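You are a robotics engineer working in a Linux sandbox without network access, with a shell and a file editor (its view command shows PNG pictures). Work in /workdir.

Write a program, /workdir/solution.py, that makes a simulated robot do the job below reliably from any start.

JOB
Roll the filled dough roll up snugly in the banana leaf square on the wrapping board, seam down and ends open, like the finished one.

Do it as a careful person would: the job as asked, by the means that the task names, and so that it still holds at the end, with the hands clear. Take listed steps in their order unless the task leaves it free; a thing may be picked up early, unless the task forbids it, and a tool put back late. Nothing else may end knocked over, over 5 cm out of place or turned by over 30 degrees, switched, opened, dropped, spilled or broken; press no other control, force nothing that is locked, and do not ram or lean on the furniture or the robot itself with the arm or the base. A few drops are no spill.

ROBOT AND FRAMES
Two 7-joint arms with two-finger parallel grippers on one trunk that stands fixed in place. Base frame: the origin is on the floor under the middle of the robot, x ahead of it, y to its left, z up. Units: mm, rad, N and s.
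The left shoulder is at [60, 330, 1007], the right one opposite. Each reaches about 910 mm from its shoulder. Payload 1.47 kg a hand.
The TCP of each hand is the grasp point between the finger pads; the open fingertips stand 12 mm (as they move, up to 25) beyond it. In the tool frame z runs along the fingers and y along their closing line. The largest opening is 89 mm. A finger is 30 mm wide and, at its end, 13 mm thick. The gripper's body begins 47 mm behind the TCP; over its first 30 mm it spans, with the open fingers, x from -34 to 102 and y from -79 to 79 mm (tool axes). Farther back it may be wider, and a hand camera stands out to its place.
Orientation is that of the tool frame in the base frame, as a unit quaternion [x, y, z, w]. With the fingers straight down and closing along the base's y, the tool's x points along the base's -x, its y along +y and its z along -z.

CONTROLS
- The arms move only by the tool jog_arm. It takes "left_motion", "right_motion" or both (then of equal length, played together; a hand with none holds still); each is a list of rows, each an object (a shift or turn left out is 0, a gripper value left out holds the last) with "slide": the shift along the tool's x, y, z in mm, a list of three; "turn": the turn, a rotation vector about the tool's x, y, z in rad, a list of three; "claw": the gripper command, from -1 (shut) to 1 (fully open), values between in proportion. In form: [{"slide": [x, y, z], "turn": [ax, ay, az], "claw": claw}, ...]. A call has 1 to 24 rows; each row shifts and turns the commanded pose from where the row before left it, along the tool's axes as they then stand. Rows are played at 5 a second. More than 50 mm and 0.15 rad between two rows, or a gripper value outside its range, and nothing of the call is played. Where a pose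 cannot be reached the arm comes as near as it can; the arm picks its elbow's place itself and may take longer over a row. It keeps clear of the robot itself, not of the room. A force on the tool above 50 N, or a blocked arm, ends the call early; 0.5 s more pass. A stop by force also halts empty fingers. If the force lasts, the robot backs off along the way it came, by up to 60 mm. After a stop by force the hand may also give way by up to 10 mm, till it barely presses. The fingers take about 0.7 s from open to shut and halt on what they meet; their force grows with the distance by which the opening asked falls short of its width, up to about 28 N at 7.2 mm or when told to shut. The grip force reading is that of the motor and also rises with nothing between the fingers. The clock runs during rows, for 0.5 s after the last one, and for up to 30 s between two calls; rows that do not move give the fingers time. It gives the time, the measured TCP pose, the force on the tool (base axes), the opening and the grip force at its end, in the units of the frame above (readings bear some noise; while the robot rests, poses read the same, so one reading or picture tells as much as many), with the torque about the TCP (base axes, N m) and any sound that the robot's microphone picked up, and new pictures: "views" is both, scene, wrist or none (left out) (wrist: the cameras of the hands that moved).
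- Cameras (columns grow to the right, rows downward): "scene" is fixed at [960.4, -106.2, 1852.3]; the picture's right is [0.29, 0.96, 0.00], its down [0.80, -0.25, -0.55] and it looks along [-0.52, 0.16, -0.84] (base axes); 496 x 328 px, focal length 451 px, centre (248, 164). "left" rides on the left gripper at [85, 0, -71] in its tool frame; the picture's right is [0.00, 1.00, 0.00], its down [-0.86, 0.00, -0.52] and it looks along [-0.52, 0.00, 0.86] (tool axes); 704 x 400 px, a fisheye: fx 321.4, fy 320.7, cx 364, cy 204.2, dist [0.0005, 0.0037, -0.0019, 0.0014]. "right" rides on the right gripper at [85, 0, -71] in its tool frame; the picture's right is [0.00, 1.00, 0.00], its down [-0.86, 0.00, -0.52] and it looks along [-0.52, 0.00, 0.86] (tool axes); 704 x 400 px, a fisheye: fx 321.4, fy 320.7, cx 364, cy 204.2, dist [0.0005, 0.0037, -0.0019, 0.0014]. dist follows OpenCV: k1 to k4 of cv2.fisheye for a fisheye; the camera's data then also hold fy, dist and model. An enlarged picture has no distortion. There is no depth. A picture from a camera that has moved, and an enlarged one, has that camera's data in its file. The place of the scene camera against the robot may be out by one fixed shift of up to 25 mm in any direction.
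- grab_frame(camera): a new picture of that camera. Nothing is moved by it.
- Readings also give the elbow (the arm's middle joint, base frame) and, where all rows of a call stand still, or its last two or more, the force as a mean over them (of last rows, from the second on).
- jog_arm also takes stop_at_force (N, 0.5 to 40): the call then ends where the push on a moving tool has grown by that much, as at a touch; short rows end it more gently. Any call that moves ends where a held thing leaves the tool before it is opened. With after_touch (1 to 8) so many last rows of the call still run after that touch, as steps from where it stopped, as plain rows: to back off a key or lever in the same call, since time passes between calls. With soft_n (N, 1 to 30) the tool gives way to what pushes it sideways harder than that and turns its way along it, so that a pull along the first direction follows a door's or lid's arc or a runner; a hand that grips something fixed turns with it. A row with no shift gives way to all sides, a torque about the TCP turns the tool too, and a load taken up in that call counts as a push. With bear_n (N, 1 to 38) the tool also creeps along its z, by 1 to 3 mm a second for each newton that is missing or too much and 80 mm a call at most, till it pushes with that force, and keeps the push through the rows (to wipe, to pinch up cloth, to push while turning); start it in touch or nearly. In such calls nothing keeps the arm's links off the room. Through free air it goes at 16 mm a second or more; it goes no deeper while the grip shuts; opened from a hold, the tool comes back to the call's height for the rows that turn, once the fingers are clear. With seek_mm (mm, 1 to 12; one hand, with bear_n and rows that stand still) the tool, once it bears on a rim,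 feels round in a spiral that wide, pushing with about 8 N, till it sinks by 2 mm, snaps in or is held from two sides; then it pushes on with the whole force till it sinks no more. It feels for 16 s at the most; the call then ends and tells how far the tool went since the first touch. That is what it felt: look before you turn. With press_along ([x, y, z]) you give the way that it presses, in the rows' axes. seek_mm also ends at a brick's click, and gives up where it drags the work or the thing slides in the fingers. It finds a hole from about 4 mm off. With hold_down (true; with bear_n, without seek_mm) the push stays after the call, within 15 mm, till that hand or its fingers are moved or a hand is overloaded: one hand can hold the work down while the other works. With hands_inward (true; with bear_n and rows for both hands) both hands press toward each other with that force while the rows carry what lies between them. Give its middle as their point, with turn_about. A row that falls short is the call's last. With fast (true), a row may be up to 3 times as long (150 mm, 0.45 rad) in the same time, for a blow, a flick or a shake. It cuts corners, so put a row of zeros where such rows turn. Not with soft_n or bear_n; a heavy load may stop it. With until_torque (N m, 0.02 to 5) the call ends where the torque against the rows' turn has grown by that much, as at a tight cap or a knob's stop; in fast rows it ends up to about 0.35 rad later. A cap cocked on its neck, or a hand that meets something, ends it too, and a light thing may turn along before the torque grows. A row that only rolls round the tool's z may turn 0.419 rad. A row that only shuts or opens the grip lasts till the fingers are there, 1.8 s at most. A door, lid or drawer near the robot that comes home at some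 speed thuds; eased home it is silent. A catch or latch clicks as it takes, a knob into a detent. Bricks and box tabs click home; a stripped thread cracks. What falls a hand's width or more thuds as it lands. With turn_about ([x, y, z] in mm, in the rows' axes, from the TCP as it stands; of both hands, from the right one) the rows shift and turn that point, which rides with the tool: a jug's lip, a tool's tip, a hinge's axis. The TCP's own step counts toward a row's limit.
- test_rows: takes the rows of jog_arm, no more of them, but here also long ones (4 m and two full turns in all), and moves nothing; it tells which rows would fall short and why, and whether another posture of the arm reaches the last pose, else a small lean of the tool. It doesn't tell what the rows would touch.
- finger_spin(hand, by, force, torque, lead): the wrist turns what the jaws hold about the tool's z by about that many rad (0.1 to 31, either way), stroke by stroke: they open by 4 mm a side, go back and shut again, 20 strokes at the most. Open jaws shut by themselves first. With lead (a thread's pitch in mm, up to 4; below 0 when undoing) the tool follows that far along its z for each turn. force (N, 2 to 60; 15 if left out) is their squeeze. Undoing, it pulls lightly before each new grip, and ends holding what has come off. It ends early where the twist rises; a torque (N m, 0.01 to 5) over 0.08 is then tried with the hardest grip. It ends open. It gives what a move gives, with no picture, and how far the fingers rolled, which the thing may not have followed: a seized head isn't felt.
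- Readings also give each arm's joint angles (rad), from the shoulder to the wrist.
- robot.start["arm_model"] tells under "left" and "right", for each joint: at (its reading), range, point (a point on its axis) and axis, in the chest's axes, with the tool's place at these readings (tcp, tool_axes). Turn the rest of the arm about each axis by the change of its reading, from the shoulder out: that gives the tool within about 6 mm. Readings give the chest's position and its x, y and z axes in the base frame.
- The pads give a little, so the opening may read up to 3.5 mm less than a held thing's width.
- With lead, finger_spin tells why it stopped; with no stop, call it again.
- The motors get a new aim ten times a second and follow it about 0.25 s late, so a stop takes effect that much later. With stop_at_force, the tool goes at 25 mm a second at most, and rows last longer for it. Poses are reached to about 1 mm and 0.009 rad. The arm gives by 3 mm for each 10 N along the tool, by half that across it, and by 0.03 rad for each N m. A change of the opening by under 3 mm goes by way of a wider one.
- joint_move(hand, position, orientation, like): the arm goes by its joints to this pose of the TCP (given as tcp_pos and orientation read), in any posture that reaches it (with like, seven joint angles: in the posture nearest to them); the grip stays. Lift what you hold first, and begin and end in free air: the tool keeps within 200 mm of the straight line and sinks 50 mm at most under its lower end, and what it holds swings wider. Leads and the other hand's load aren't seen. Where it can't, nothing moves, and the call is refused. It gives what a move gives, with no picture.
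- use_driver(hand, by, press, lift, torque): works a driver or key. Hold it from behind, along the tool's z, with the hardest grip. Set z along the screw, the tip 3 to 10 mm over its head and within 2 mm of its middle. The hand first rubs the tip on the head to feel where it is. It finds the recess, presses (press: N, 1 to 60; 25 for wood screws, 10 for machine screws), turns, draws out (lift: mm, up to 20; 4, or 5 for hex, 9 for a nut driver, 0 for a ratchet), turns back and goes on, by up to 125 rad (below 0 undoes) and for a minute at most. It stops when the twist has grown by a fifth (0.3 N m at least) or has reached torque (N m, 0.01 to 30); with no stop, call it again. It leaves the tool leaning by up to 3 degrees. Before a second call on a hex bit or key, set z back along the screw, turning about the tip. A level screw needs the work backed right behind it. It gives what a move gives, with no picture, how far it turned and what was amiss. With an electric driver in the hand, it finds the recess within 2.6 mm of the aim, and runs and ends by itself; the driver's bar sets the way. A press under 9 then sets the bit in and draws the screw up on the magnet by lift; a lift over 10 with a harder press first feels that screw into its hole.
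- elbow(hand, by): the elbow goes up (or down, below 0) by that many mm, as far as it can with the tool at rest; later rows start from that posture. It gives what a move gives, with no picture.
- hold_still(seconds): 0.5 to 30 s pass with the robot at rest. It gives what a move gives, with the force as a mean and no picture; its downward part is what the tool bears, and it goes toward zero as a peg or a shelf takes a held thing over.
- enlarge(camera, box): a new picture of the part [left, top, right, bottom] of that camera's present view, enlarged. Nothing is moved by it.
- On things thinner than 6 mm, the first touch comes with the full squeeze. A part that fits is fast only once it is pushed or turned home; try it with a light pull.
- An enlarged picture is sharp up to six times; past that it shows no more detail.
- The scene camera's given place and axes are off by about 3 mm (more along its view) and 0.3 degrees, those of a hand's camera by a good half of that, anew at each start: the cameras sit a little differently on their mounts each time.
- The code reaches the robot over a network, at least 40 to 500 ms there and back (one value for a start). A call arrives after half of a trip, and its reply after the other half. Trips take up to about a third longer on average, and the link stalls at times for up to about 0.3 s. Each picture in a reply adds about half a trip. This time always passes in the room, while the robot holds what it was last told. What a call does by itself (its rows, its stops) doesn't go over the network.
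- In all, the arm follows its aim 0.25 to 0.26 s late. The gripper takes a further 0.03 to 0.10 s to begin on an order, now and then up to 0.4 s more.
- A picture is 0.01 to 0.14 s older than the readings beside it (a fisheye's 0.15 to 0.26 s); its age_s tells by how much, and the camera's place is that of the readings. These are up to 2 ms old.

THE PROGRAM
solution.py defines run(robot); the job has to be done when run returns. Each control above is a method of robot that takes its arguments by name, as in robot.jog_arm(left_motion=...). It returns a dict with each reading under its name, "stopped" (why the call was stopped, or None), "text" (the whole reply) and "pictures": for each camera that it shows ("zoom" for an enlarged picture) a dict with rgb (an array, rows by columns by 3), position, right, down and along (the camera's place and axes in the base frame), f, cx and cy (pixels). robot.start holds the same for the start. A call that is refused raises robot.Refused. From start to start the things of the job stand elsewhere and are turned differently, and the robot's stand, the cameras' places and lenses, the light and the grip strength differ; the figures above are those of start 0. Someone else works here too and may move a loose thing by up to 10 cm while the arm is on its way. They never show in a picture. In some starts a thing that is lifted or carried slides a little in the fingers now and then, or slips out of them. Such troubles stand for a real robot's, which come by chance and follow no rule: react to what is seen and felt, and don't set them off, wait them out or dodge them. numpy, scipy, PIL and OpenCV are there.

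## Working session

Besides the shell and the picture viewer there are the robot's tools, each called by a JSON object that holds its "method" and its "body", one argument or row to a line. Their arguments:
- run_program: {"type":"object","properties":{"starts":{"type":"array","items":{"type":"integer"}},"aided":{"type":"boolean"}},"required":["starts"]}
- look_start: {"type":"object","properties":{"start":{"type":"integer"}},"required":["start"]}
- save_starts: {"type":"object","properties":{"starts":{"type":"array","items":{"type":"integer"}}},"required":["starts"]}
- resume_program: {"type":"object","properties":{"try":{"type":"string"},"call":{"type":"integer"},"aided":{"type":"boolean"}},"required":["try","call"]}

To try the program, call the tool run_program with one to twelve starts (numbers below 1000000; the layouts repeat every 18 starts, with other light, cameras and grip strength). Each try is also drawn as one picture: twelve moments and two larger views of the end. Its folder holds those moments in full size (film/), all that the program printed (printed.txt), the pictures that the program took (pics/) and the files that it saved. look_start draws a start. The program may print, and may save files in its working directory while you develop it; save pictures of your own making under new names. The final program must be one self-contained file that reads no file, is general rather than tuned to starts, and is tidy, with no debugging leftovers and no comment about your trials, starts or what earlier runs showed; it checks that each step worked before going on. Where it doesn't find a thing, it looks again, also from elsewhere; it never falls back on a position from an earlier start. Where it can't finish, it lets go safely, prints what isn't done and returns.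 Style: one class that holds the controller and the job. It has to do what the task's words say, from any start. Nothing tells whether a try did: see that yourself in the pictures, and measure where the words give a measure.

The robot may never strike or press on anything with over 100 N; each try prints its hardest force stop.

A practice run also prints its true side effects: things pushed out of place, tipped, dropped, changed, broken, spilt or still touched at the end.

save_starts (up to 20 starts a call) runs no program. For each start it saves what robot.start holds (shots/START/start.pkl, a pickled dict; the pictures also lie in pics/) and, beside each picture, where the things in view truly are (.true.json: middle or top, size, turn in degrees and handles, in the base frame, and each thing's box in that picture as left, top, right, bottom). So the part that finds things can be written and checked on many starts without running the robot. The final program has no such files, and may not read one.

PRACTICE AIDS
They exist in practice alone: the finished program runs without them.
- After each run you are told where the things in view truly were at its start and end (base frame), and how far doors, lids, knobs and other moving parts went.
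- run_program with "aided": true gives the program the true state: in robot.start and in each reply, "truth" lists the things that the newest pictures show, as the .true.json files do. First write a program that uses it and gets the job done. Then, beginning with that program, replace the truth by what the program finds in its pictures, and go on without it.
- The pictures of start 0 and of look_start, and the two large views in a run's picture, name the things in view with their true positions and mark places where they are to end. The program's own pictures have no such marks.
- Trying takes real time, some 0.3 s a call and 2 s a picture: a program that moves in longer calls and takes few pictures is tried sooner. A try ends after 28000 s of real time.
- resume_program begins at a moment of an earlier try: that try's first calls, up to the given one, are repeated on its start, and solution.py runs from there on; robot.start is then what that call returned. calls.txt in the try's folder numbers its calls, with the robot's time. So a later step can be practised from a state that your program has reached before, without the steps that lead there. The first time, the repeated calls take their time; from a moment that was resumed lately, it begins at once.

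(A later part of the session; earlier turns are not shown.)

```bash
cd /workdir && cat build.sh && wc -l src/* && cat src/d_job.py
```

```text
#!/bin/bash
cd /workdir; cat src/a_head.py src/a2_pictures.py src/b_motion.py src/c_vision.py src/d_job.py > solution.py
[ -n "$1" ] && cat src/x_dev.py src/x_var.py >> solution.py
[ "$1" = exp -o "$1" = res ] && cat src/x_exp.py >> solution.py
[ "$1" = res ] && cat src/x_res.py >> solution.py
python3 -c "import solution"
  155 src/a2_pictures.py
   81 src/a_head.py
  162 src/b_motion.py
  157 src/c_vision.py
  458 src/d_job.py
    9 src/v_test.py
   79 src/x_aided.py
  103 src/x_dev.py
   50 src/x_exp.py
    6 src/x_res.py
   23 src/x_swing.py
    2 src/x_var.py
 1285 total
    # ------------------------------------------------------------------ laying out

    def holding(self):
        return (self.last["right_grip_width"] > self.grip + 1.0
                and self.last["right_gripper_force"] > 2.5)

    def carry(self, path, **options):
        """Moves with something in the right hand; tells whether it is still there."""
        for goal in path:
            stopped = self.move("right", [goal], carrying=True, **options)
            if not self.holding():
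                return False
            if stopped:
                raise RuntimeError("the right hand was stopped: %s" % stopped)
        return True

    def easy_spin(self, angle):
        """Of the two headings of a closing line, the one that suits the right wrist."""
        return nearest(angle, self.yaw - np.radians(50))

    def clear_of_rim(self, centre, spin, picture):
        """Nudges a dough off the saucer's rim, where a finger has no room; tells if it had to."""
        sides = grid(centre - UP * 5, spin, [-36, 36], np.arange(-15, 16))
        blue = is_blue(colours_at(picture, sides)).mean(1) > 0.5
        if abs(centre[2] - DOUGH_MIDDLE - SAUCER_Z) > 1 or blue[0] == blue[1]:
            return False
        inward = 26 * heading(spin) * (1 if blue[1] else -1)
        self.go("right", self.upright(centre + UP * 16, spin, 44), step=20, settle=True)
        self.go("right", self.upright(centre + UP * 4, spin, 44)
                + self.upright(centre + UP * 4 + inward, spin, 44), step=4)
        self.go("right", self.upright(centre + UP * 40 + 0.8 * inward, spin, 44), step=12)
        return True

    def choose_hold(self, centre, spin, picture):
        """Place, spin and opening of a hold that keeps the fingers off the saucer's rim."""
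        def rim_below(hold):
            place, angle, grip = hold
            out = grip / 2 + np.arange(5, 25)
            fingers = grid(at_height(place, RIM_Z), angle, np.r_[-out, out], np.arange(-17, 18))
            return round(is_blue(colours_at(picture, fingers)).mean(), 2)

        if centre[2] - DOUGH_MIDDLE > COUNTER_Z + 1:
            return centre, spin, GRIP
        holds = [(centre + shift * heading(spin + np.pi / 2), spin, GRIP) for shift in (0, -12, 12)]
        holds += [(centre + shift * heading(spin), self.easy_spin(spin + np.pi / 2), END_GRIP)
                  for shift in (0, -3, 3)]
        return min(holds, key=rim_below)

    def pick_dough(self):
        centre, spin, picture = self.locate_dough()
        if self.clear_of_rim(centre, spin, picture):
            centre, spin, picture = self.locate_dough()
        centre, spin, self.grip = self.choose_hold(centre, spin, picture)
        wide = self.grip + 18
        self.go("right", self.upright(centre + UP * 40, spin, wide), wait=0)
        self.go("right", self.upright(centre + UP * 16, spin, wide), step=20, settle=True)
        tips = centre - UP * 3
        if self.move("right", self.upright(tips, spin, wide), step=2, stop_at_force=2):
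            tips[2] = self.pose("right")[0][2] - tip_reach(wide) + 1.5
        self.move("right", self.upright(tips, spin, self.grip + 8)
                  + self.upright(tips, spin, self.grip), wait=2)
        lifted = self.upright(at_height(centre, BOARD_Z + 40), spin, self.grip)
        return self.holding() and self.carry(lifted, step=15)

    def over_place(self, height, slack=0):
        """Path to the dough's place on the leaf, with the fingers opened by `slack`."""
        edge, angle = self.leaf
        spin = self.easy_spin(angle + (np.pi / 2 if self.grip == END_GRIP else 0))
        return self.upright(edge + SHORT_FLAP * heading(angle) + UP * height, spin,
                            self.grip + slack)

    def lay_dough(self):
        """Brings the dough to its place on the leaf; tells whether it got there in the hand."""
        for _ in range(3):
            before = self.leaf[0]
            if not self.carry(self.over_place(40), step=25):
                return False
            self.see_leaf(self.picture())
            if np.linalg.norm(self.leaf[0] - before) < 10:
                break
        if not self.carry(self.over_place(16), step=10):
            return False
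        self.move("right", self.over_place(8), step=3)     # pressed on the leaf, it would shift it
        self.go("right", self.over_place(8, 14), wait=2)
        self.go("right", self.over_place(45, 14), step=15)
        return True

    def fetch_dough(self):
        if not (self.pick_dough() and self.lay_dough()):
            print("The dough is not in the hand; looking for it again.")
            position, axes = self.pose("right")
            self.go("right", [(position + UP * rise, axes, self.grip + 20) for rise in (0, 50)],
                    step=20)
            self.dough = None
        self.grip = GRIP

    def slide_leaf(self, edge_u, flap):
        """Two fingertips draw the leaf square to the board, with its near edge at edge_u.

        They press beside the dough, which lies `flap` from that edge.
        """
        edge, angle = self.leaf
        least = 15 - min(edge_u, self.local(edge)[0])
        reach = next(reach for reach in (20, 40, 60, 96, 130)
                     if reach > least and abs(reach - flap) > 33)
        start = edge + reach * heading(angle)
        goal = self.point(reach + edge_u, np.clip(self.local(edge)[1], -15, 15), 0)
        self.go("right", self.upright(start + UP * 45, angle - np.pi / 2, 60), step=30)
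        self.go("right", self.upright(start + UP * 6, self.spin, 60), step=15, settle=True)
        if not self.move("right", self.upright(start - UP * 5, self.spin, 60), step=1,
                         stop_at_force=2):
            raise RuntimeError("the fingertips did not find the board")
        goal[2] = self.pose("right")[0][2] - tip_reach(60)
        self.go("right", self.upright(goal, self.yaw - np.pi / 2, 60), step=4, turn=0.05,
                bear_n=2.5)
        self.go("right", self.upright(goal + UP * 45, self.spin, 60), step=10)
        self.leaf = (at_height(goal, BOARD_Z) - reach * heading(self.yaw), self.yaw)

    def lay_out(self):
        """Ends with the dough across the overhanging leaf; gives the dough's u."""
        for attempt in range(14):
            dough = self.survey()
            edge, angle = self.leaf
            edge_u, edge_v, _ = self.local(edge)
            askew = np.degrees(abs(angle - self.yaw))
            overhangs = edge_u < -5
            slack = min(0.15 * attempt, 1.5) + (1.0 if overhangs else 0.0)
            flap, in_place = np.inf, False
            if dough:
                offset = dough[0] - edge
                flap, aside = offset @ heading(angle), offset @ heading(angle + np.pi / 2)
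                skew = np.degrees(wrap(dough[1] - angle, np.pi))
                in_place = (-2 - slack < flap - SHORT_FLAP < 1.3 + slack and abs(aside) < 4 + slack
                            and abs(skew) < 3 + slack)
            if edge_u > 38 or abs(edge_v) > 45 or askew > 15 or overhangs and not in_place:
                self.slide_leaf(20, flap)
            elif not in_place:
                self.fetch_dough()
            elif abs(edge_u + OVERHANG) > 3 or abs(edge_v) > 30 or askew > 1.5:
                self.slide_leaf(-OVERHANG, flap)
            else:
                self.origin = self.point(0, self.local(dough[0])[1], 0)
                return self.local(dough[0])[0]
        raise RuntimeError("the dough and the leaf could not be laid out")

    # ------------------------------------------------------------------ rolling
    # In these steps c is the u of the dough's middle.

    def scoop(self, width):
        """Puts the near finger under the overhanging flap and lifts it over the board's edge."""
        self.go("right", [self.finger(NEAR, -35, 60, 40, width),
                          self.finger(NEAR, -33, 10, 55, width)], step=20)
        self.go("right", [self.finger(NEAR, -31, -8.5, 55, width)], step=6, settle=True)
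        self.trace(NEAR, [(-31, -8.5, 55, width), (-6, -8.5, 55, width), (-4, 7, 55, width)])

    def half_turn(self, u, z):
        """Path that turns the right hand, and what it holds, round on the spot."""
        self.turned = True
        return self.upright(self.point(u, 0, z), self.yaw - np.pi, GRIP)

    def raise_short_flap(self, c):
        """Holds the short flap against the dough and turns both; gives the dough's new u."""
        self.scoop(70)
        self.trace(NEAR, [(-4, 7, 55, 70), (c - 21, 9, 55, 70), (c - 17, 6.5, 30, 60),
                          (c - 15, 5, 0, 45), (c - 13.5, 5, 0, 27), (c - 11, 5, 0, 22.5)])
        if not self.holding():
            raise RuntimeError("the fingers missed the dough")
        goal = LEAF_SIZE[0] - SHORT_FLAP - OVERHANG
        held = (self.carry([self.finger(MIDDLE, c, 7, 0, GRIP),
                            self.finger(MIDDLE, goal - 20, 7, 0, GRIP)], step=8)
                and self.carry(self.half_turn(goal - 20, 7))
                and self.carry([self.finger(MIDDLE, goal, 7, 0, GRIP)], step=6))
        if not held:
            raise RuntimeError("the dough slipped from the fingers")
        self.move("right", [self.finger(MIDDLE, goal, 5, 0, GRIP)])
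        return goal

    def loosen_grip(self, c):
        """Lets the dough go, the far finger keeping the short flap up; gives the dough's u."""
        self.go("right", self.stroke(FAR, [(c + 11, 5, 0, GRIP), (c + 15, 5, 0, 40),
                                           (c + 17, 6, 0, 70)]))
        c = self.dough_on_leaf(c)
        self.go("right", self.stroke(FAR, [(c + 18, 6, 0, 70), (c + 19, 17, 0, 70)]), wait=0)
        self.aside = ASIDE
        self.go("right", [self.finger(FAR, c + 19, 19, 0, 70)], step=4, wait=0)
        self.trace(FAR, [(c + 19, 19, 0, 70), (c + 13, 25, 0, 70)])
        return c

    def fold_short_flap(self, c):
        """Lays the short flap over the dough; tells whether the left hand keeps it there."""
        self.trace(FAR, [(c + 13, 25, 0, 70), (c + 3, 24, 0, 70), (c - 5, 22, 0, 70)])
        self.bring_left(c + 10)
        self.lower_left(c + 10, 19, 20)
        self.go("right", [self.finger(FAR, c - 4, 60, 0, 70)], step=10, wait=2)
        self.aside = 0.0
        return self.leaf_share(self.picture(), (c - 4, c + 6), (-32, 0), 22) > 0.4

    def lower_left(self, u, v, z):
        """Lowers the left fingertips onto the leaf, to keep it down without pressing."""
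        self.go("left", [self.left_finger(u, v, 45)], step=15, settle=True)
        self.go("left", [self.left_finger(u, v, z + 4)], step=5)
        self.go("left", [self.left_finger(u, v, z)], step=1.5, settle=True)

    def roll_long_flap(self, c):
        """Brings the long flap down on the short one from above, and takes the left hand out.

        Tells whether the short flap has stayed under it.
        """
        self.go("right", [self.finger(NEAR, -35, 90, 10, 80)])
        if not self.can_reach("right", [self.finger(NEAR, -33, 10, 55, 80),
                                        self.finger(NEAR, -31, -8.5, 55, 80)]):
            position, axes, _ = self.finger(NEAR, 0, 0, 40, 80)
            self.swing("right", [(position + self.direction(*way), axes, 80) for way in WRIST_WAYS],
                       WRIST_OVER)
        self.scoop(80)
        self.trace(NEAR, [(-4, 7, 55, 80), (c - 50, 9, 55, 80), (c - 43, 22, 45, 80),
                          (c - 32, 32, 35, 80), (c - 20, 36, 25, 80), (c - 11, 32, 20, 80),
                          (c - 6, 23, 18, 80)])
        lefts = np.linspace((c + 10, 19, 20), (c + 12, 64, 21), 7)[1:]
        rights = np.linspace((c - 6, 23, 18, 80), (c - 5, 22.5, 15, 80), 7)[1:]
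        self.together([self.left_finger(*left) for left in lefts],
                      [self.finger(NEAR, *right) for right in rights])
        self.go("left", [self.left_finger(c + 25, 95, 50)], step=20)
        return self.leaf_share(self.picture(), (c + 39, c + 46), (-50, -20), 20) < 0.3

    def draw_tight(self, c):
        """Strokes the long flap over the top; tells whether it lies over the dough."""
        path = []
        for share in np.linspace(0, 1, 8)[1:]:
            self.aside = ASIDE * share
            z = np.interp(share, (0, 0.7, 1), (22.5, 22, 20))
            path.append(self.finger(NEAR, c - 5 + 18 * share, z, 15, 80))
        self.aside = 0.0
        self.go("right", path, wait=2)
        picture = self.picture()
        return (not self.long_flap_open(picture)
                and self.leaf_share(picture, (c + 5, c + 20), (-50, -25), 15) > 0.5)

    def stand_flap_up(self, c):
        """The short flap keeps some of its bend: the far finger takes its edge and swings it up.

        The near finger stays where it came down, so as not to drag the leaf along.
        """
        beyond, radius = c + self.short_flap + 4, self.short_flap - 17
        arc = [(c + 10 + radius * np.cos(angle), max(radius * np.sin(angle) - 12, 1.5))
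               for angle in np.radians((18, 35, 50, 65, 83))]
        self.go("right", [self.finger(FAR, beyond, 60, 0, 88)], step=15, wait=0)
        self.go("right", [self.finger(FAR, beyond, 8, 0, 88)], step=8, settle=True)
        self.move("right", [self.finger(FAR, beyond, 1.5, 0, 88)], step=1.5, stop_at_force=2)
        self.trace(FAR, [(u, z, 0, 88 - beyond + u) for u, z in [(beyond, 1.5)] + arc])

    def reopen(self, c):
        """Lets both flaps spring open and puts the far finger behind the short one again."""
        above = self.finger(FAR, c + 20, 75, 0, 87)
        self.go("left", [self.left_finger(c + 10, 130, 100)], step=20, wait=0)
        self.go("right", [self.finger(NEAR, c - 20, 45, 15, 80),
                          self.finger(NEAR, c - 60, 50, 15, 80), above], step=8, wait=3)
        if not self.long_flap_open(self.picture()):       # it clings to the dough: peel it off
            self.stand_flap_up(c)
            peel = ((c + 12, 32), (c - 5, 32), (c - 40, 35), (c - 40, 75))
            self.go("right", [self.finger(FAR, u, z, 0, 87) for u, z in peel] + [above], step=4,
                    wait=3)
        c = self.dough_on_leaf(c)
        self.aside = ASIDE
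        self.stand_flap_up(c)
        self.go("right", [self.finger(FAR, c + 13, 25, 0, 70)], step=3, wait=3)
        return self.dough_on_leaf(c)

    def fold_flaps(self, c):
        """Folds one flap over the other, for the left hand to keep; gives the dough's u."""
        for _ in range(4):
            if self.fold_short_flap(c) and self.roll_long_flap(c) and self.draw_tight(c):
                self.go("left", [self.left_finger(c, 80, 60)], step=20, wait=0)
                return c
            print("A flap has sprung back; folding both again.")
            c = self.reopen(c)
        raise RuntimeError("the flaps do not stay on the dough")

    def wind(self, c, width):
        """The leaning fingers come upright, which winds the slack out of the roll.

        Tells whether the far one got down beside the dough, and did not land on it.
        """
        path = self.stroke(NEAR, [(c - 16.5, 6, 22, width), (c - 16.5, 6, 0, width)], pace=2)
        return not self.move("right", path, stop_at_force=1.5)

    def lies_flat(self):
        """A narrow grip tells that the dough has tipped inside the leaf, and would slip out."""
        return self.holding() and self.last["right_grip_width"] > GRIP + 3

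    def lift_roll(self, c, width):
        """Grips and lifts the roll; the left hand stays over it, and takes it back if it slips."""
        self.move("right", [self.finger(MIDDLE, c, 6, 0, narrower)
                            for narrower in (43, 36, 31, 27, GRIP) if narrower < width - 3], wait=2)
        if self.lies_flat():
            self.go("left", [self.left_finger(c, 27, 34)], step=8, wait=0)
            lifted = self.carry([self.finger(MIDDLE, c, 16, 0, GRIP)], step=2.5, wait=2)
            if lifted and self.lies_flat():
                self.go("left", [self.left_finger(c, 130, 100)], step=45, wait=0)
                return True
        self.move("right", [self.pose("right") + (40,)], wait=0)
        self.go("left", [self.left_finger(c - 1, 27, 19.5)], step=3)
        return False

    def grip_roll(self, c):
        """While the left hand keeps the top down, the right one draws the leaf round and grips."""
        self.go("right", [self.finger(NEAR, c + 7, 45, 15, 80),
                          self.finger(NEAR, c - 33, 36, 22, 58)], step=10)
        self.go("right", [self.finger(NEAR, c - 33, 12, 22, 58)], step=6, settle=True)
        closed = (c - 16.5, 6, 22, 33)
        self.move("right", self.stroke(NEAR, [(c - 33, 12, 22, 58), (c - 32, 6, 22, 58),
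                                              (c - 24, 6, 22, 45), closed, closed]))
        if self.wind(c, 33) and self.lift_roll(c, 33):
            return
        for width in (41, 46, 46, 52):
            print("The dough has shifted inside the leaf; taking a wider grip.")
            self.move("right", [self.finger(NEAR, c - 16.5, 6, 22, width)], turn=0.08, wait=2)
            if self.wind(c, width) and self.lift_roll(c, width):
                return
        raise RuntimeError("the fingers do not get hold of the roll")

    def carry_roll(self, places, step):
        if not self.carry([self.finger(MIDDLE, u, z, 0, GRIP) for u, z in places], step=step,
                          wait=0):
            raise RuntimeError("the roll slipped from the fingers")

    def sweep(self, places):
        """Takes the roll low over the board; where it drags, it goes on a bit higher."""
        lift = 0
        for u, z in places:
            while self.move("right", [self.finger(MIDDLE, u, z + lift, 0, GRIP)], carrying=True,
                            step=5, wait=0, stop_at_force=1.5):
                lift += 1.5
                if lift > 10:
                    raise RuntimeError("the roll drags on the board")
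                self.carry_roll([(self.local(self.pose("right")[0])[0], z + lift + 1)], 5)

    def set_on_seam(self, c):
        """The board's edge sweeps the free end under the roll, which is then set down on it."""
        self.carry_roll([(c, 45), (-50, 45), (-48, 2.5)], 25)
        self.carry_roll([(-36, 2.5), (-25, 2.5), (-19, 5.5), (-12, 12)], 5)
        self.sweep([(15, 9), (SEAM_U - 3, 8.5)])
        self.carry_roll([(SEAM_U, 6.5)], 5)
        self.last = self.robot.hold_still(seconds=15)       # the leaf takes a set
        self.go("right", [self.finger(MIDDLE, SEAM_U, 6.5, 0, width) for width in (30, 46)], wait=2)
        self.go("right", [self.finger(MIDDLE, SEAM_U, 70, 0, 46)], step=12)

    def seam_holds(self):
        """Tells whether the free end has stayed under the roll."""
        near, far = self.see_roll()
        if near < SEAM_U - 34:
            raise RuntimeError("the roll has come open")
        return far - near < 42 or far < SEAM_U + 21

    def press_flat(self):
        """Smooths down the hump that the grip has left in the top of the roll."""
        c = SEAM_U - 1.5
        self.go("right", [self.finger(MIDDLE, c, 45, 0, 6)], step=10, settle=True)
        self.move("right", [self.finger(MIDDLE, c, 20.5, 0, 6)], step=1.5, wait=0,
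                  stop_at_force=1.5)
        self.last = self.robot.hold_still(seconds=25)
        self.go("right", [self.finger(MIDDLE, c, 70, 0, 6), self.finger(MIDDLE, c, 70, 0, 60)],
                step=8)
        self.last = self.robot.hold_still(seconds=5)

    def close_roll(self, c):
        """Turns the free end under, and does so again if it springs out."""
        for aside in GRIPS_ASIDE:
            self.aside = aside
            self.lower_left(c, 27, 19.5)
            self.grip_roll(c + 1)
            self.set_on_seam(c + 1)
            if self.seam_holds():
                self.press_flat()
                if self.seam_holds():
                    return
            print("The free end has sprung out; turning it under again.")
            c = SEAM_U - 2
        raise RuntimeError("the free end does not stay under the roll")

    def bring_left(self, u):
        if not self.left_at_work:
            self.go("left", [self.pose("left") + (0,)])
            self.swing("left", [self.left_finger(u, v, z) for v, z in LEFT_WAYS], LEFT_POSTURE)
            self.left_at_work = True
        self.go("left", [self.left_finger(u, 130, 100)], step=25, wait=0)

    def rest_left(self):
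        if self.left_at_work:
            u = self.local(self.pose("left")[0])[0]
            self.go("left", [self.left_finger(u, 130, 100)], step=20)
            self.swing("left", [(LEFT_REST, self.rest_axes, 0)], self.rest_posture)
            self.left_at_work = False

    # ------------------------------------------------------------------ the job

    def hover(self):
        """Brings the right arm over the leaf, in the posture that the work begins from."""
        places = [self.leaf_middle() - back * heading(self.yaw) + UP * z for back, z in HOVER_WAYS]
        self.swing("right", [self.upright(place, self.yaw, 89)[-1] for place in places],
                   RIGHT_POSTURE)

    def get_ready(self):
        self.go("left", [(LEFT_REST, self.rest_axes, None)])
        self.rest_posture = self.last["left_joint angles"]
        self.find_leaf()
        self.hover()
        self.calibrate()

    def roll_up(self):
        c = self.lay_out()
        c = self.raise_short_flap(c)
        c = self.loosen_grip(c)
        c = self.fold_flaps(c)
        self.close_roll(c)
        self.rest_left()

    def let_go(self):
        """Puts down what the right hand holds and takes both hands clear."""
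        if self.holding():
            position, axes = self.pose("right")
            u, v, z = self.local(position)
            if z > 15 + tip_reach(GRIP):
                self.move("right", [(self.point(50, 0, z), axes, GRIP)], step=15)
            position, axes = self.pose("right")
            self.move("right", [(at_height(position, BOARD_Z + 5.5 + tip_reach(GRIP)), axes, GRIP)],
                      step=3, stop_at_force=3)
        width = max(self.last["right_grip_width"], 46)
        position, axes = self.pose("right")
        self.move("right", [(position, axes, width)], wait=3)
        self.move("right", [(position + UP * 60, axes, width)], step=8)
        self.rest_left()
        self.move("right", [(at_height(position, BOARD_Z + 170), axes, width)], step=25)

    def work(self):
        trouble = None
        for attempt in range(3):
            try:
                if attempt:
                    print("Beginning anew: %s." % trouble)
                if self.origin is None:
                    self.get_ready()
                else:
                    self.hover()
                self.roll_up()
                position, axes = self.pose("right")
                self.move("right", [(position + UP * 100, axes, None)])
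                print("The roll lies closed on the board, seam down.")
                return
            except (RuntimeError, self.robot.Refused) as setback:
                trouble = setback
            with suppress(RuntimeError, self.robot.Refused):
                self.let_go()
        print("The dough is not rolled up in the leaf: %s." % trouble)


def run(robot):
    LeafRoller(robot).work()
```

```bash
cd /workdir && cat src/a_head.py src/a2_pictures.py src/b_motion.py
```

```text
"""Rolls the filled dough roll up in the banana leaf square, seam down and ends open.

The work is described in the board's frame: u runs from the board's near edge away from
the robot, v along that edge to the left, z up from the board's top.

1. The dough is laid across the leaf, and the leaf is slid till it overhangs the near edge.
2. The short flap is scooped up and held against the dough, and both are turned half round.
3. The short flap is laid over the dough; the left hand keeps it down.
4. The long flap is scooped up, rolled over the short one and drawn tight.
5. The roll is lifted a little and set down on the free end, which its weight then holds.
"""
from contextlib import suppress

import cv2
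import numpy as np
from scipy import ndimage, optimize
from scipy.spatial.transform import Rotation

UP = np.array([0.0, 0.0, 1.0])
COUNTER_Z, SAUCER_Z, RIM_Z, BOARD_Z = 800.0, 804.5, 815.0, 818.0
BOARD_SIZE = (190.0, 260.0)
LEAF_SIZE = (150.0, 115.0)
LEAF_RIM = 1.2         # the leaf's brown rim, which lies outside its green
DOUGH_SIZE = (26.0, 72.0)
DOUGH_MIDDLE = 8.5     # height of the dough's middle over what it lies on
SHORT_FLAP = 57.0      # leaf between its near edge and the middle of the dough
OVERHANG = 20.0        # leaf beyond the board's edge, for a finger to get under
SEAM_U = 53.0          # where the finished roll is set down
ASIDE = -8.0           # the right hand works this far off the middle, to leave the left room
GRIPS_ASIDE = (-4.0, -22.0, -4.0)   # the same for each grip on the roll, if one won't do
GRIP = 22.0            # the opening that holds the dough without crushing it
END_GRIP = 68.0        # the same for a hold by its ends
NEAR, MIDDLE, FAR = -1, 0, 1
OUT_OF_REACH = "out of reach"
ROOM_TINT = np.array([1.09, 1.02, 0.89])   # the mean colour that pictures are balanced to
AHEAD = np.array([550.0, 0.0, BOARD_Z])
RIGHT_SHOULDER = np.array([60.0, -330.0, 1007.0])
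ARM_REACH = 750.0
LOOKOUTS = ((450, -100, 1100), (400, 120, 1100), (480, -300, 1100))
LEFT_REST = np.array([330.0, 520.0, 1150.0])
LEFT_WAYS = ((130, 100), (170, 140), (220, 200), (280, 160), (150, 220))
HOVER_WAYS = ((0, 190), (70, 190), (140, 190), (140, 260))
WRIST_WAYS = ((-35, 0, 90), (-35, 0, 130), (-35, -60, 130), (-70, -60, 130), (0, -100, 170))
LEFT_POSTURE = (0.2, 0.2, 0.25, 2.5, -0.5, -0.7, -1.4)
RIGHT_POSTURE = (0.5, 0.0, 0.0, 1.9, 0.0, 1.4, -1.5)
WRIST_OVER = (1.0, -0.3, 0.0, 2.9, 1.6, -0.9, 0.9)


def unit(vector):
    return np.asarray(vector, float) / np.linalg.norm(vector)


def heading(angle):
    return np.array([np.cos(angle), np.sin(angle), 0.0])


def wrap(angle, period=2 * np.pi):
    return (angle + period / 2) % period - period / 2


def nearest(angle, to):
    """Of the two headings of a line, the one nearer to the heading `to`."""
    return to + wrap(angle - to, np.pi)


def at_height(point, z):
    return np.array([point[0], point[1], z])


def tool_axes(along, closing):
    """Orientation with the fingers pointing `along` and closing on the line `closing`."""
    z = unit(along)
    y = unit(closing - z * (closing @ z))
    return np.column_stack([np.cross(y, z), y, z])


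def tip_reach(width):
    """How far the fingertips stand beyond the TCP at this opening."""
    return np.sqrt(55.0 ** 2 - (width / 2 - 9.0) ** 2) - 29.0


def white_balance(picture):
    """The gains that take a camera's colour cast out."""
    colours = picture["rgb"].reshape(-1, 3)
    mean = colours[is_shown(colours) & (colours.max(1) < 250)].mean(0)
    return ROOM_TINT * mean.mean() / mean


def colours_at(picture, points):
    """The colours that a hand's camera shows at a grid of points; black where it shows none."""
    rays = points - picture["position"]
    right, down, along = (rays @ picture[axis] for axis in ("right", "down", "along"))
    off_axis = np.hypot(right, down) + 1e-9
    angle = np.arctan2(off_axis, along)
    scale = angle * np.polyval([*picture["dist"][::-1], 1], angle ** 2) / off_axis
    columns = picture["cx"] + picture["f"] * scale * right
    rows = picture["cy"] + picture["fy"] * scale * down
    return cv2.remap(np.ascontiguousarray(picture["rgb"]), columns.astype("f4"), rows.astype("f4"),
                     cv2.INTER_LINEAR).astype("f4")


def grid(centre, angle, along, across):
    """Level grid of points: its rows lie `along` the heading, its columns `across` it."""
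    return (centre + np.multiply.outer(along, heading(angle))[:, None]
            + np.multiply.outer(across, heading(angle + np.pi / 2))[None])


def is_green(colours):
    red, green, blue = np.moveaxis(colours, -1, 0)
    return green - np.maximum(red, blue) > 0.035 * (red + green + blue + 20)


def is_wood(colours):
    red, green, blue = np.moveaxis(colours, -1, 0)
    total = red + green + blue + 20
    return (red - green > 0.05 * total) & (red - blue > 0.125 * total) & (green > 1.2 * blue)


def is_blue(colours):
    return colours[..., 2] > 1.3 * colours[..., 0]


def is_yellow(colours):
    red, green, blue = np.moveaxis(colours, -1, 0)
    return (green > 1.5 * blue) & (green > 0.82 * red) & (green < red)


def is_shown(colours):
    """False for the black fingers and for what lies outside the picture."""
    return colours.max(-1) > 55


def greenness(colours):
    return colours[..., 1] - colours[..., 0]


def warmth(colours):
    return colours[..., 0] - colours[..., 2]


def whiteness(colours):
    """High for the white dough and for its yellow filling."""
    white = colours.min(-1) + np.minimum(warmth(colours), 0)
    return np.where(is_yellow(colours), colours[..., 1], np.maximum(white, 0.5 * colours.min(-1)))


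def bareness(colours):
    """High for the dough and low for the leaf, in the light as in a shadow."""
    return -300 * greenness(colours) / (colours.sum(-1) + 20)


def box_mean(values, size, step):
    return cv2.blur(values.astype("f4"), tuple(int(side / step / 2) * 2 + 1 for side in size[::-1]))


def rim_mean(values, size, step, width=12):
    outer = np.add(size, 2 * width)
    return ((box_mean(values, outer, step) * np.prod(outer)
             - box_mean(values, size, step) * np.prod(size)) / (np.prod(outer) - np.prod(size)))


def leaf_score(colours, step):
    """How well a leaf square on wood fits at each point; about 1 at best."""
    green, wood = is_green(colours) * 1.0, is_wood(colours) * 1.0
    inside = box_mean(green - (is_shown(colours) & (green == 0)), LEAF_SIZE, step)
    return inside * 0.6 + rim_mean(wood - green, LEAF_SIZE, step) * 0.4


def board_score(colours, step):
    wood = is_wood(colours) * 1.0
    other = is_shown(colours) & (wood == 0) & ~is_green(colours)
    return box_mean(wood - other, BOARD_SIZE, step) - rim_mean(wood, BOARD_SIZE, step)


def dough_score(colours, step):
    """By how much a patch of the dough's shape is whiter than each of its four sides.

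    The stripe of filling counts too: a lamp's glare on the counter may have the same shape,
    and at the counter's edge the floor on one side may be as bright as the dough.
    """
    white = np.log(whiteness(colours) + 10)
    around = np.where(colours.any(-1), white, 6.0)
    sides, ends = box_mean(around, (6, 50), step), box_mean(around, (18, 6), step)
    beside = [np.roll(sides, round(19 / step) * way, 0) for way in (-1, 1)]
    beyond = [np.roll(ends, round(42 / step) * way, 1) for way in (-1, 1)]
    least, next_least = np.sort(box_mean(white, (22, 62), step)
                                - np.array(beside + beyond), 0)[:2]
    yellow = is_yellow(colours)
    filling = box_mean(yellow, (10, 44), step)
    stripe = np.maximum(filling - box_mean(yellow, DOUGH_SIZE, step), 0)
    return least * (1 + filling) + 1.5 * stripe * np.clip(next_least, 0, 1)


def search(picture, score, centre, reach, step):
    """The best fit of a shape on the level of `centre`: its score, middle and heading."""
    ticks = np.arange(-reach - 150, reach + 150, step)
    within = np.hypot(*np.meshgrid(ticks, ticks)) < reach
    best = (-np.inf, centre, 0.0)
    for angle in np.radians(np.arange(-90, 90, 5)):
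        points = grid(centre, angle, ticks, ticks)
        at_hand = np.linalg.norm((points - RIGHT_SHOULDER)[..., :2], axis=-1) < ARM_REACH
        scores = np.where(within & at_hand, score(colours_at(picture, points), step), -np.inf)
        peak = np.unravel_index(scores.argmax(), scores.shape)
        if scores[peak] > best[0]:
            best = (scores[peak], points[peak], angle)
    return best


def fit_edges(picture, feature, centre, angle, size, reach):
    """Moves the sides of a level box onto the edges where `feature` falls off outward.

    Gives the box's middle, heading and size; a side that is not seen follows the one opposite.
    """
    half = np.array(size) / 2
    for reach in (reach, 3.0):
        steps = np.arange(-reach - 2, reach + 2, 0.25)
        equations, shifts = [], []
        for side in range(4):
            places = np.linspace(-0.8, 0.8, 25) * half[1 - side % 2]
            points = grid(centre, angle + side * np.pi / 2, half[side % 2] + steps, places)
            colours = colours_at(picture, points)
            fall = -ndimage.gaussian_filter1d(feature(colours), 3, axis=0, order=1)[8:-8]
            clear = (fall.max(0) > 1.2) & (colours.max(-1).min(0) > 25)
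            equations += [[*np.eye(4)[side], -place] for place in places[clear]]
            shifts += list(steps[8:-8][fall.argmax(0)][clear])
        equations += [[0.1, 0, 0.1, 0, 0], [0, 0.1, 0, 0.1, 0]]
        shifts += list(0.1 * (size - 2 * half))
        equations, shifts = np.array(equations), np.array(shifts)
        *out, turn = optimize.least_squares(lambda x: equations @ x - shifts, np.zeros(5),
                                            loss="soft_l1", f_scale=0.3).x
        centre = grid(centre, angle, [(out[0] - out[2]) / 2], [(out[1] - out[3]) / 2])[0, 0]
        half = half + np.add(out[:2], out[2:]) / 2
        angle += turn
    return centre, angle, 2 * half


class LeafRoller:
    def __init__(self, robot):
        self.robot = robot
        self.last = robot.start
        self.rest_axes = self.pose("left")[1]
        self.rest_posture = None
        self.left_at_work = False
        self.spin = np.pi / 2          # heading of the right hand's closing line, unwrapped
        self.turned = False            # right hand half a turn round, camera on its right
        self.aside = 0.0               # the v at which the right hand works
        self.grip = GRIP               # the opening with which the right hand holds
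        self.camera_error = np.zeros(3)
        self.gains = white_balance(robot.start["pictures"]["right"])
        self.origin = self.yaw = None  # the board's frame
        self.leaf = None               # middle of the leaf's near edge, heading of its length
        self.dough = None              # where the dough was last seen
        self.short_flap = None         # its length as last measured

    # ------------------------------------------------------------------ moving

    def pose(self, hand):
        return (np.array(self.last[hand + "_tcp_pos"], float),
                Rotation.from_quat(self.last[hand + "_orientation"]).as_matrix())

    def rows(self, hand, path, step, turn):
        """The rows that lead from the measured pose through (position, axes, opening) poses."""
        position, axes = self.pose(hand)
        rows = []
        for goal, goal_axes, width in path:
            twist = Rotation.from_matrix(axes.T @ goal_axes).as_rotvec()
            count = int(max(1, np.ceil(np.linalg.norm(goal - position) / step),
                            np.ceil(np.linalg.norm(twist) / turn)))
            for _ in range(count):
                row = {"slide": (axes.T @ (goal - position) / count).tolist(),
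                       "turn": (twist / count).tolist()}
                if width is not None:
                    row["claw"] = float(np.clip(width / 44.5 - 1, -1, 1))
                rows.append(row)
                axes = axes @ Rotation.from_rotvec(twist / count).as_matrix()
            position, axes = goal, goal_axes
        return rows

    def can_reach(self, hand, path):
        reply = self.robot.test_rows(**{hand + "_motion": self.rows(hand, path, 1000.0, 3.0)})
        return "would fall short" not in reply["text"]

    def play(self, hand, path, step=40.0, turn=0.14, wait=1, **options):
        rows = self.rows(hand, path, step, turn) + [{"slide": [0, 0, 0]}] * wait
        for first in range(0, len(rows), 24):
            self.last = self.robot.jog_arm(**{hand + "_motion": rows[first:first + 24]}, **options)
            if self.last["stopped"]:
                return self.last["stopped"]
        if np.linalg.norm(self.pose(hand)[0] - path[-1][0]) > 12:
            return OUT_OF_REACH
        return None

    def move(self, hand, path, carrying=False, **options):
        """Goes through the poses; gives the reason of a stop, if there was one.

        A flap that slides off a finger also stops the robot, as a lost load: then it goes on.
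        """
        for _ in range(4):
            stopped = self.play(hand, path, **options)
            if "left the tool" not in str(stopped) or carrying and not self.holding():
                break
            gaps = [np.linalg.norm(position - self.pose(hand)[0]) for position, _, _ in path]
            path = path[np.argmin(gaps):]
        if stopped == OUT_OF_REACH:
            stopped = self.play(hand, path[-1:], **options)
        return stopped

    def go(self, hand, path, settle=False, **options):
        """Like move, for a path that has to be played to its end."""
        stopped = self.move(hand, path, **options)
        if settle and not stopped:
            stopped = self.move(hand, path[-1:])
        if stopped:
            raise RuntimeError("the %s hand was stopped: %s" % (hand, stopped))

    def together(self, left, right):
        """Moves both hands at once through equally many poses that lie close together."""
        self.last = self.robot.jog_arm(left_motion=self.rows("left", left, 40.0, 0.14),
                                       right_motion=self.rows("right", right, 40.0, 0.14))
        if self.last["stopped"]:
            raise RuntimeError("the hands were stopped: %s" % self.last["stopped"])

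    def swing(self, hand, goals, posture):
        """Changes the arm's posture, going by its joints to the first goal it finds a way to."""
        for position, axes, _ in goals:
            try:
                self.last = self.robot.joint_move(
                    hand=hand, position=position.tolist(), like=list(posture),
                    orientation=Rotation.from_matrix(axes).as_quat().tolist())
            except self.robot.Refused:
                continue
            if self.last["stopped"]:
                raise RuntimeError("the %s arm was stopped: %s" % (hand, self.last["stopped"]))
            return
        raise RuntimeError("the %s arm found no way" % hand)

    def upright(self, tips, spin, width):
        """Right-hand path to fingers straight down, closing along the heading `spin`.

        The wrist can't turn round and round, so the way from the last heading is spelled out.
        """
        start = self.pose("right")[0]
        goal = tips + UP * tip_reach(width)
        count = int(abs(spin - self.spin) / 1.2) + 1
        path = [(start + (goal - start) * share,
                 tool_axes(-UP, heading(self.spin + (spin - self.spin) * share)), width)
                for share in np.linspace(0, 1, count + 1)[1:]]
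        self.spin = spin
        return path

    # ------------------------------------------------------------------ the board's frame

    def direction(self, u, v, z):
        return u * heading(self.yaw) + v * heading(self.yaw + np.pi / 2) + z * UP

    def point(self, u, v, z):
        return self.origin + self.direction(u, v, z)

    def local(self, point):
        offset = np.asarray(point, float) - self.origin
        return np.array([offset @ heading(self.yaw), offset @ heading(self.yaw + np.pi / 2),
                         offset[2]])

    def finger(self, side, u, z, lean, width):
        """Right-hand pose with the inner tip edge of one finger (or their middle) at u, z.

        The fingers close along u; a positive lean tilts the hand toward the robot, in degrees.
        """
        lean = np.radians(lean)
        along = self.direction(np.sin(lean), 0, -np.cos(lean))
        across = self.direction(np.cos(lean), 0, np.sin(lean))
        position = (self.point(u, self.aside, z) - side * across * width / 2
                    - along * tip_reach(width))
        return position, tool_axes(along, -across if self.turned else across), width

    def stroke(self, side, points, pace=3.0):
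        """Poses that lead a fingertip slowly through (u, z, lean, opening) points."""
        points = np.array(points, float)
        path = []
        for start, goal in zip(points, points[1:]):
            du, dz, dlean, dwidth = np.abs(goal - start)
            count = int(np.ceil(max(np.hypot(du, dz), dlean / 1.5, dwidth / 2, 0.1) / pace))
            path += [self.finger(side, *(start + (goal - start) * (i + 1) / count))
                     for i in range(count)]
        return path

    def trace(self, side, points, pace=3.0):
        """Plays a stroke piece by piece, each from the measured pose, so errors don't add up."""
        for piece in zip(points, points[1:]):
            self.go("right", self.stroke(side, piece, pace), wait=0)

    def left_finger(self, u, v, z):
        """Left-hand pose, shut and reaching in from the left, its lower tip edge at u, v, z."""
        slant = np.radians(60)
        along = self.direction(0, -np.sin(slant), -np.cos(slant))
        across = self.direction(0, -np.cos(slant), np.sin(slant))
        return self.point(u, v, z) + 7 * across - along * tip_reach(0), tool_axes(along, -across), 0
```

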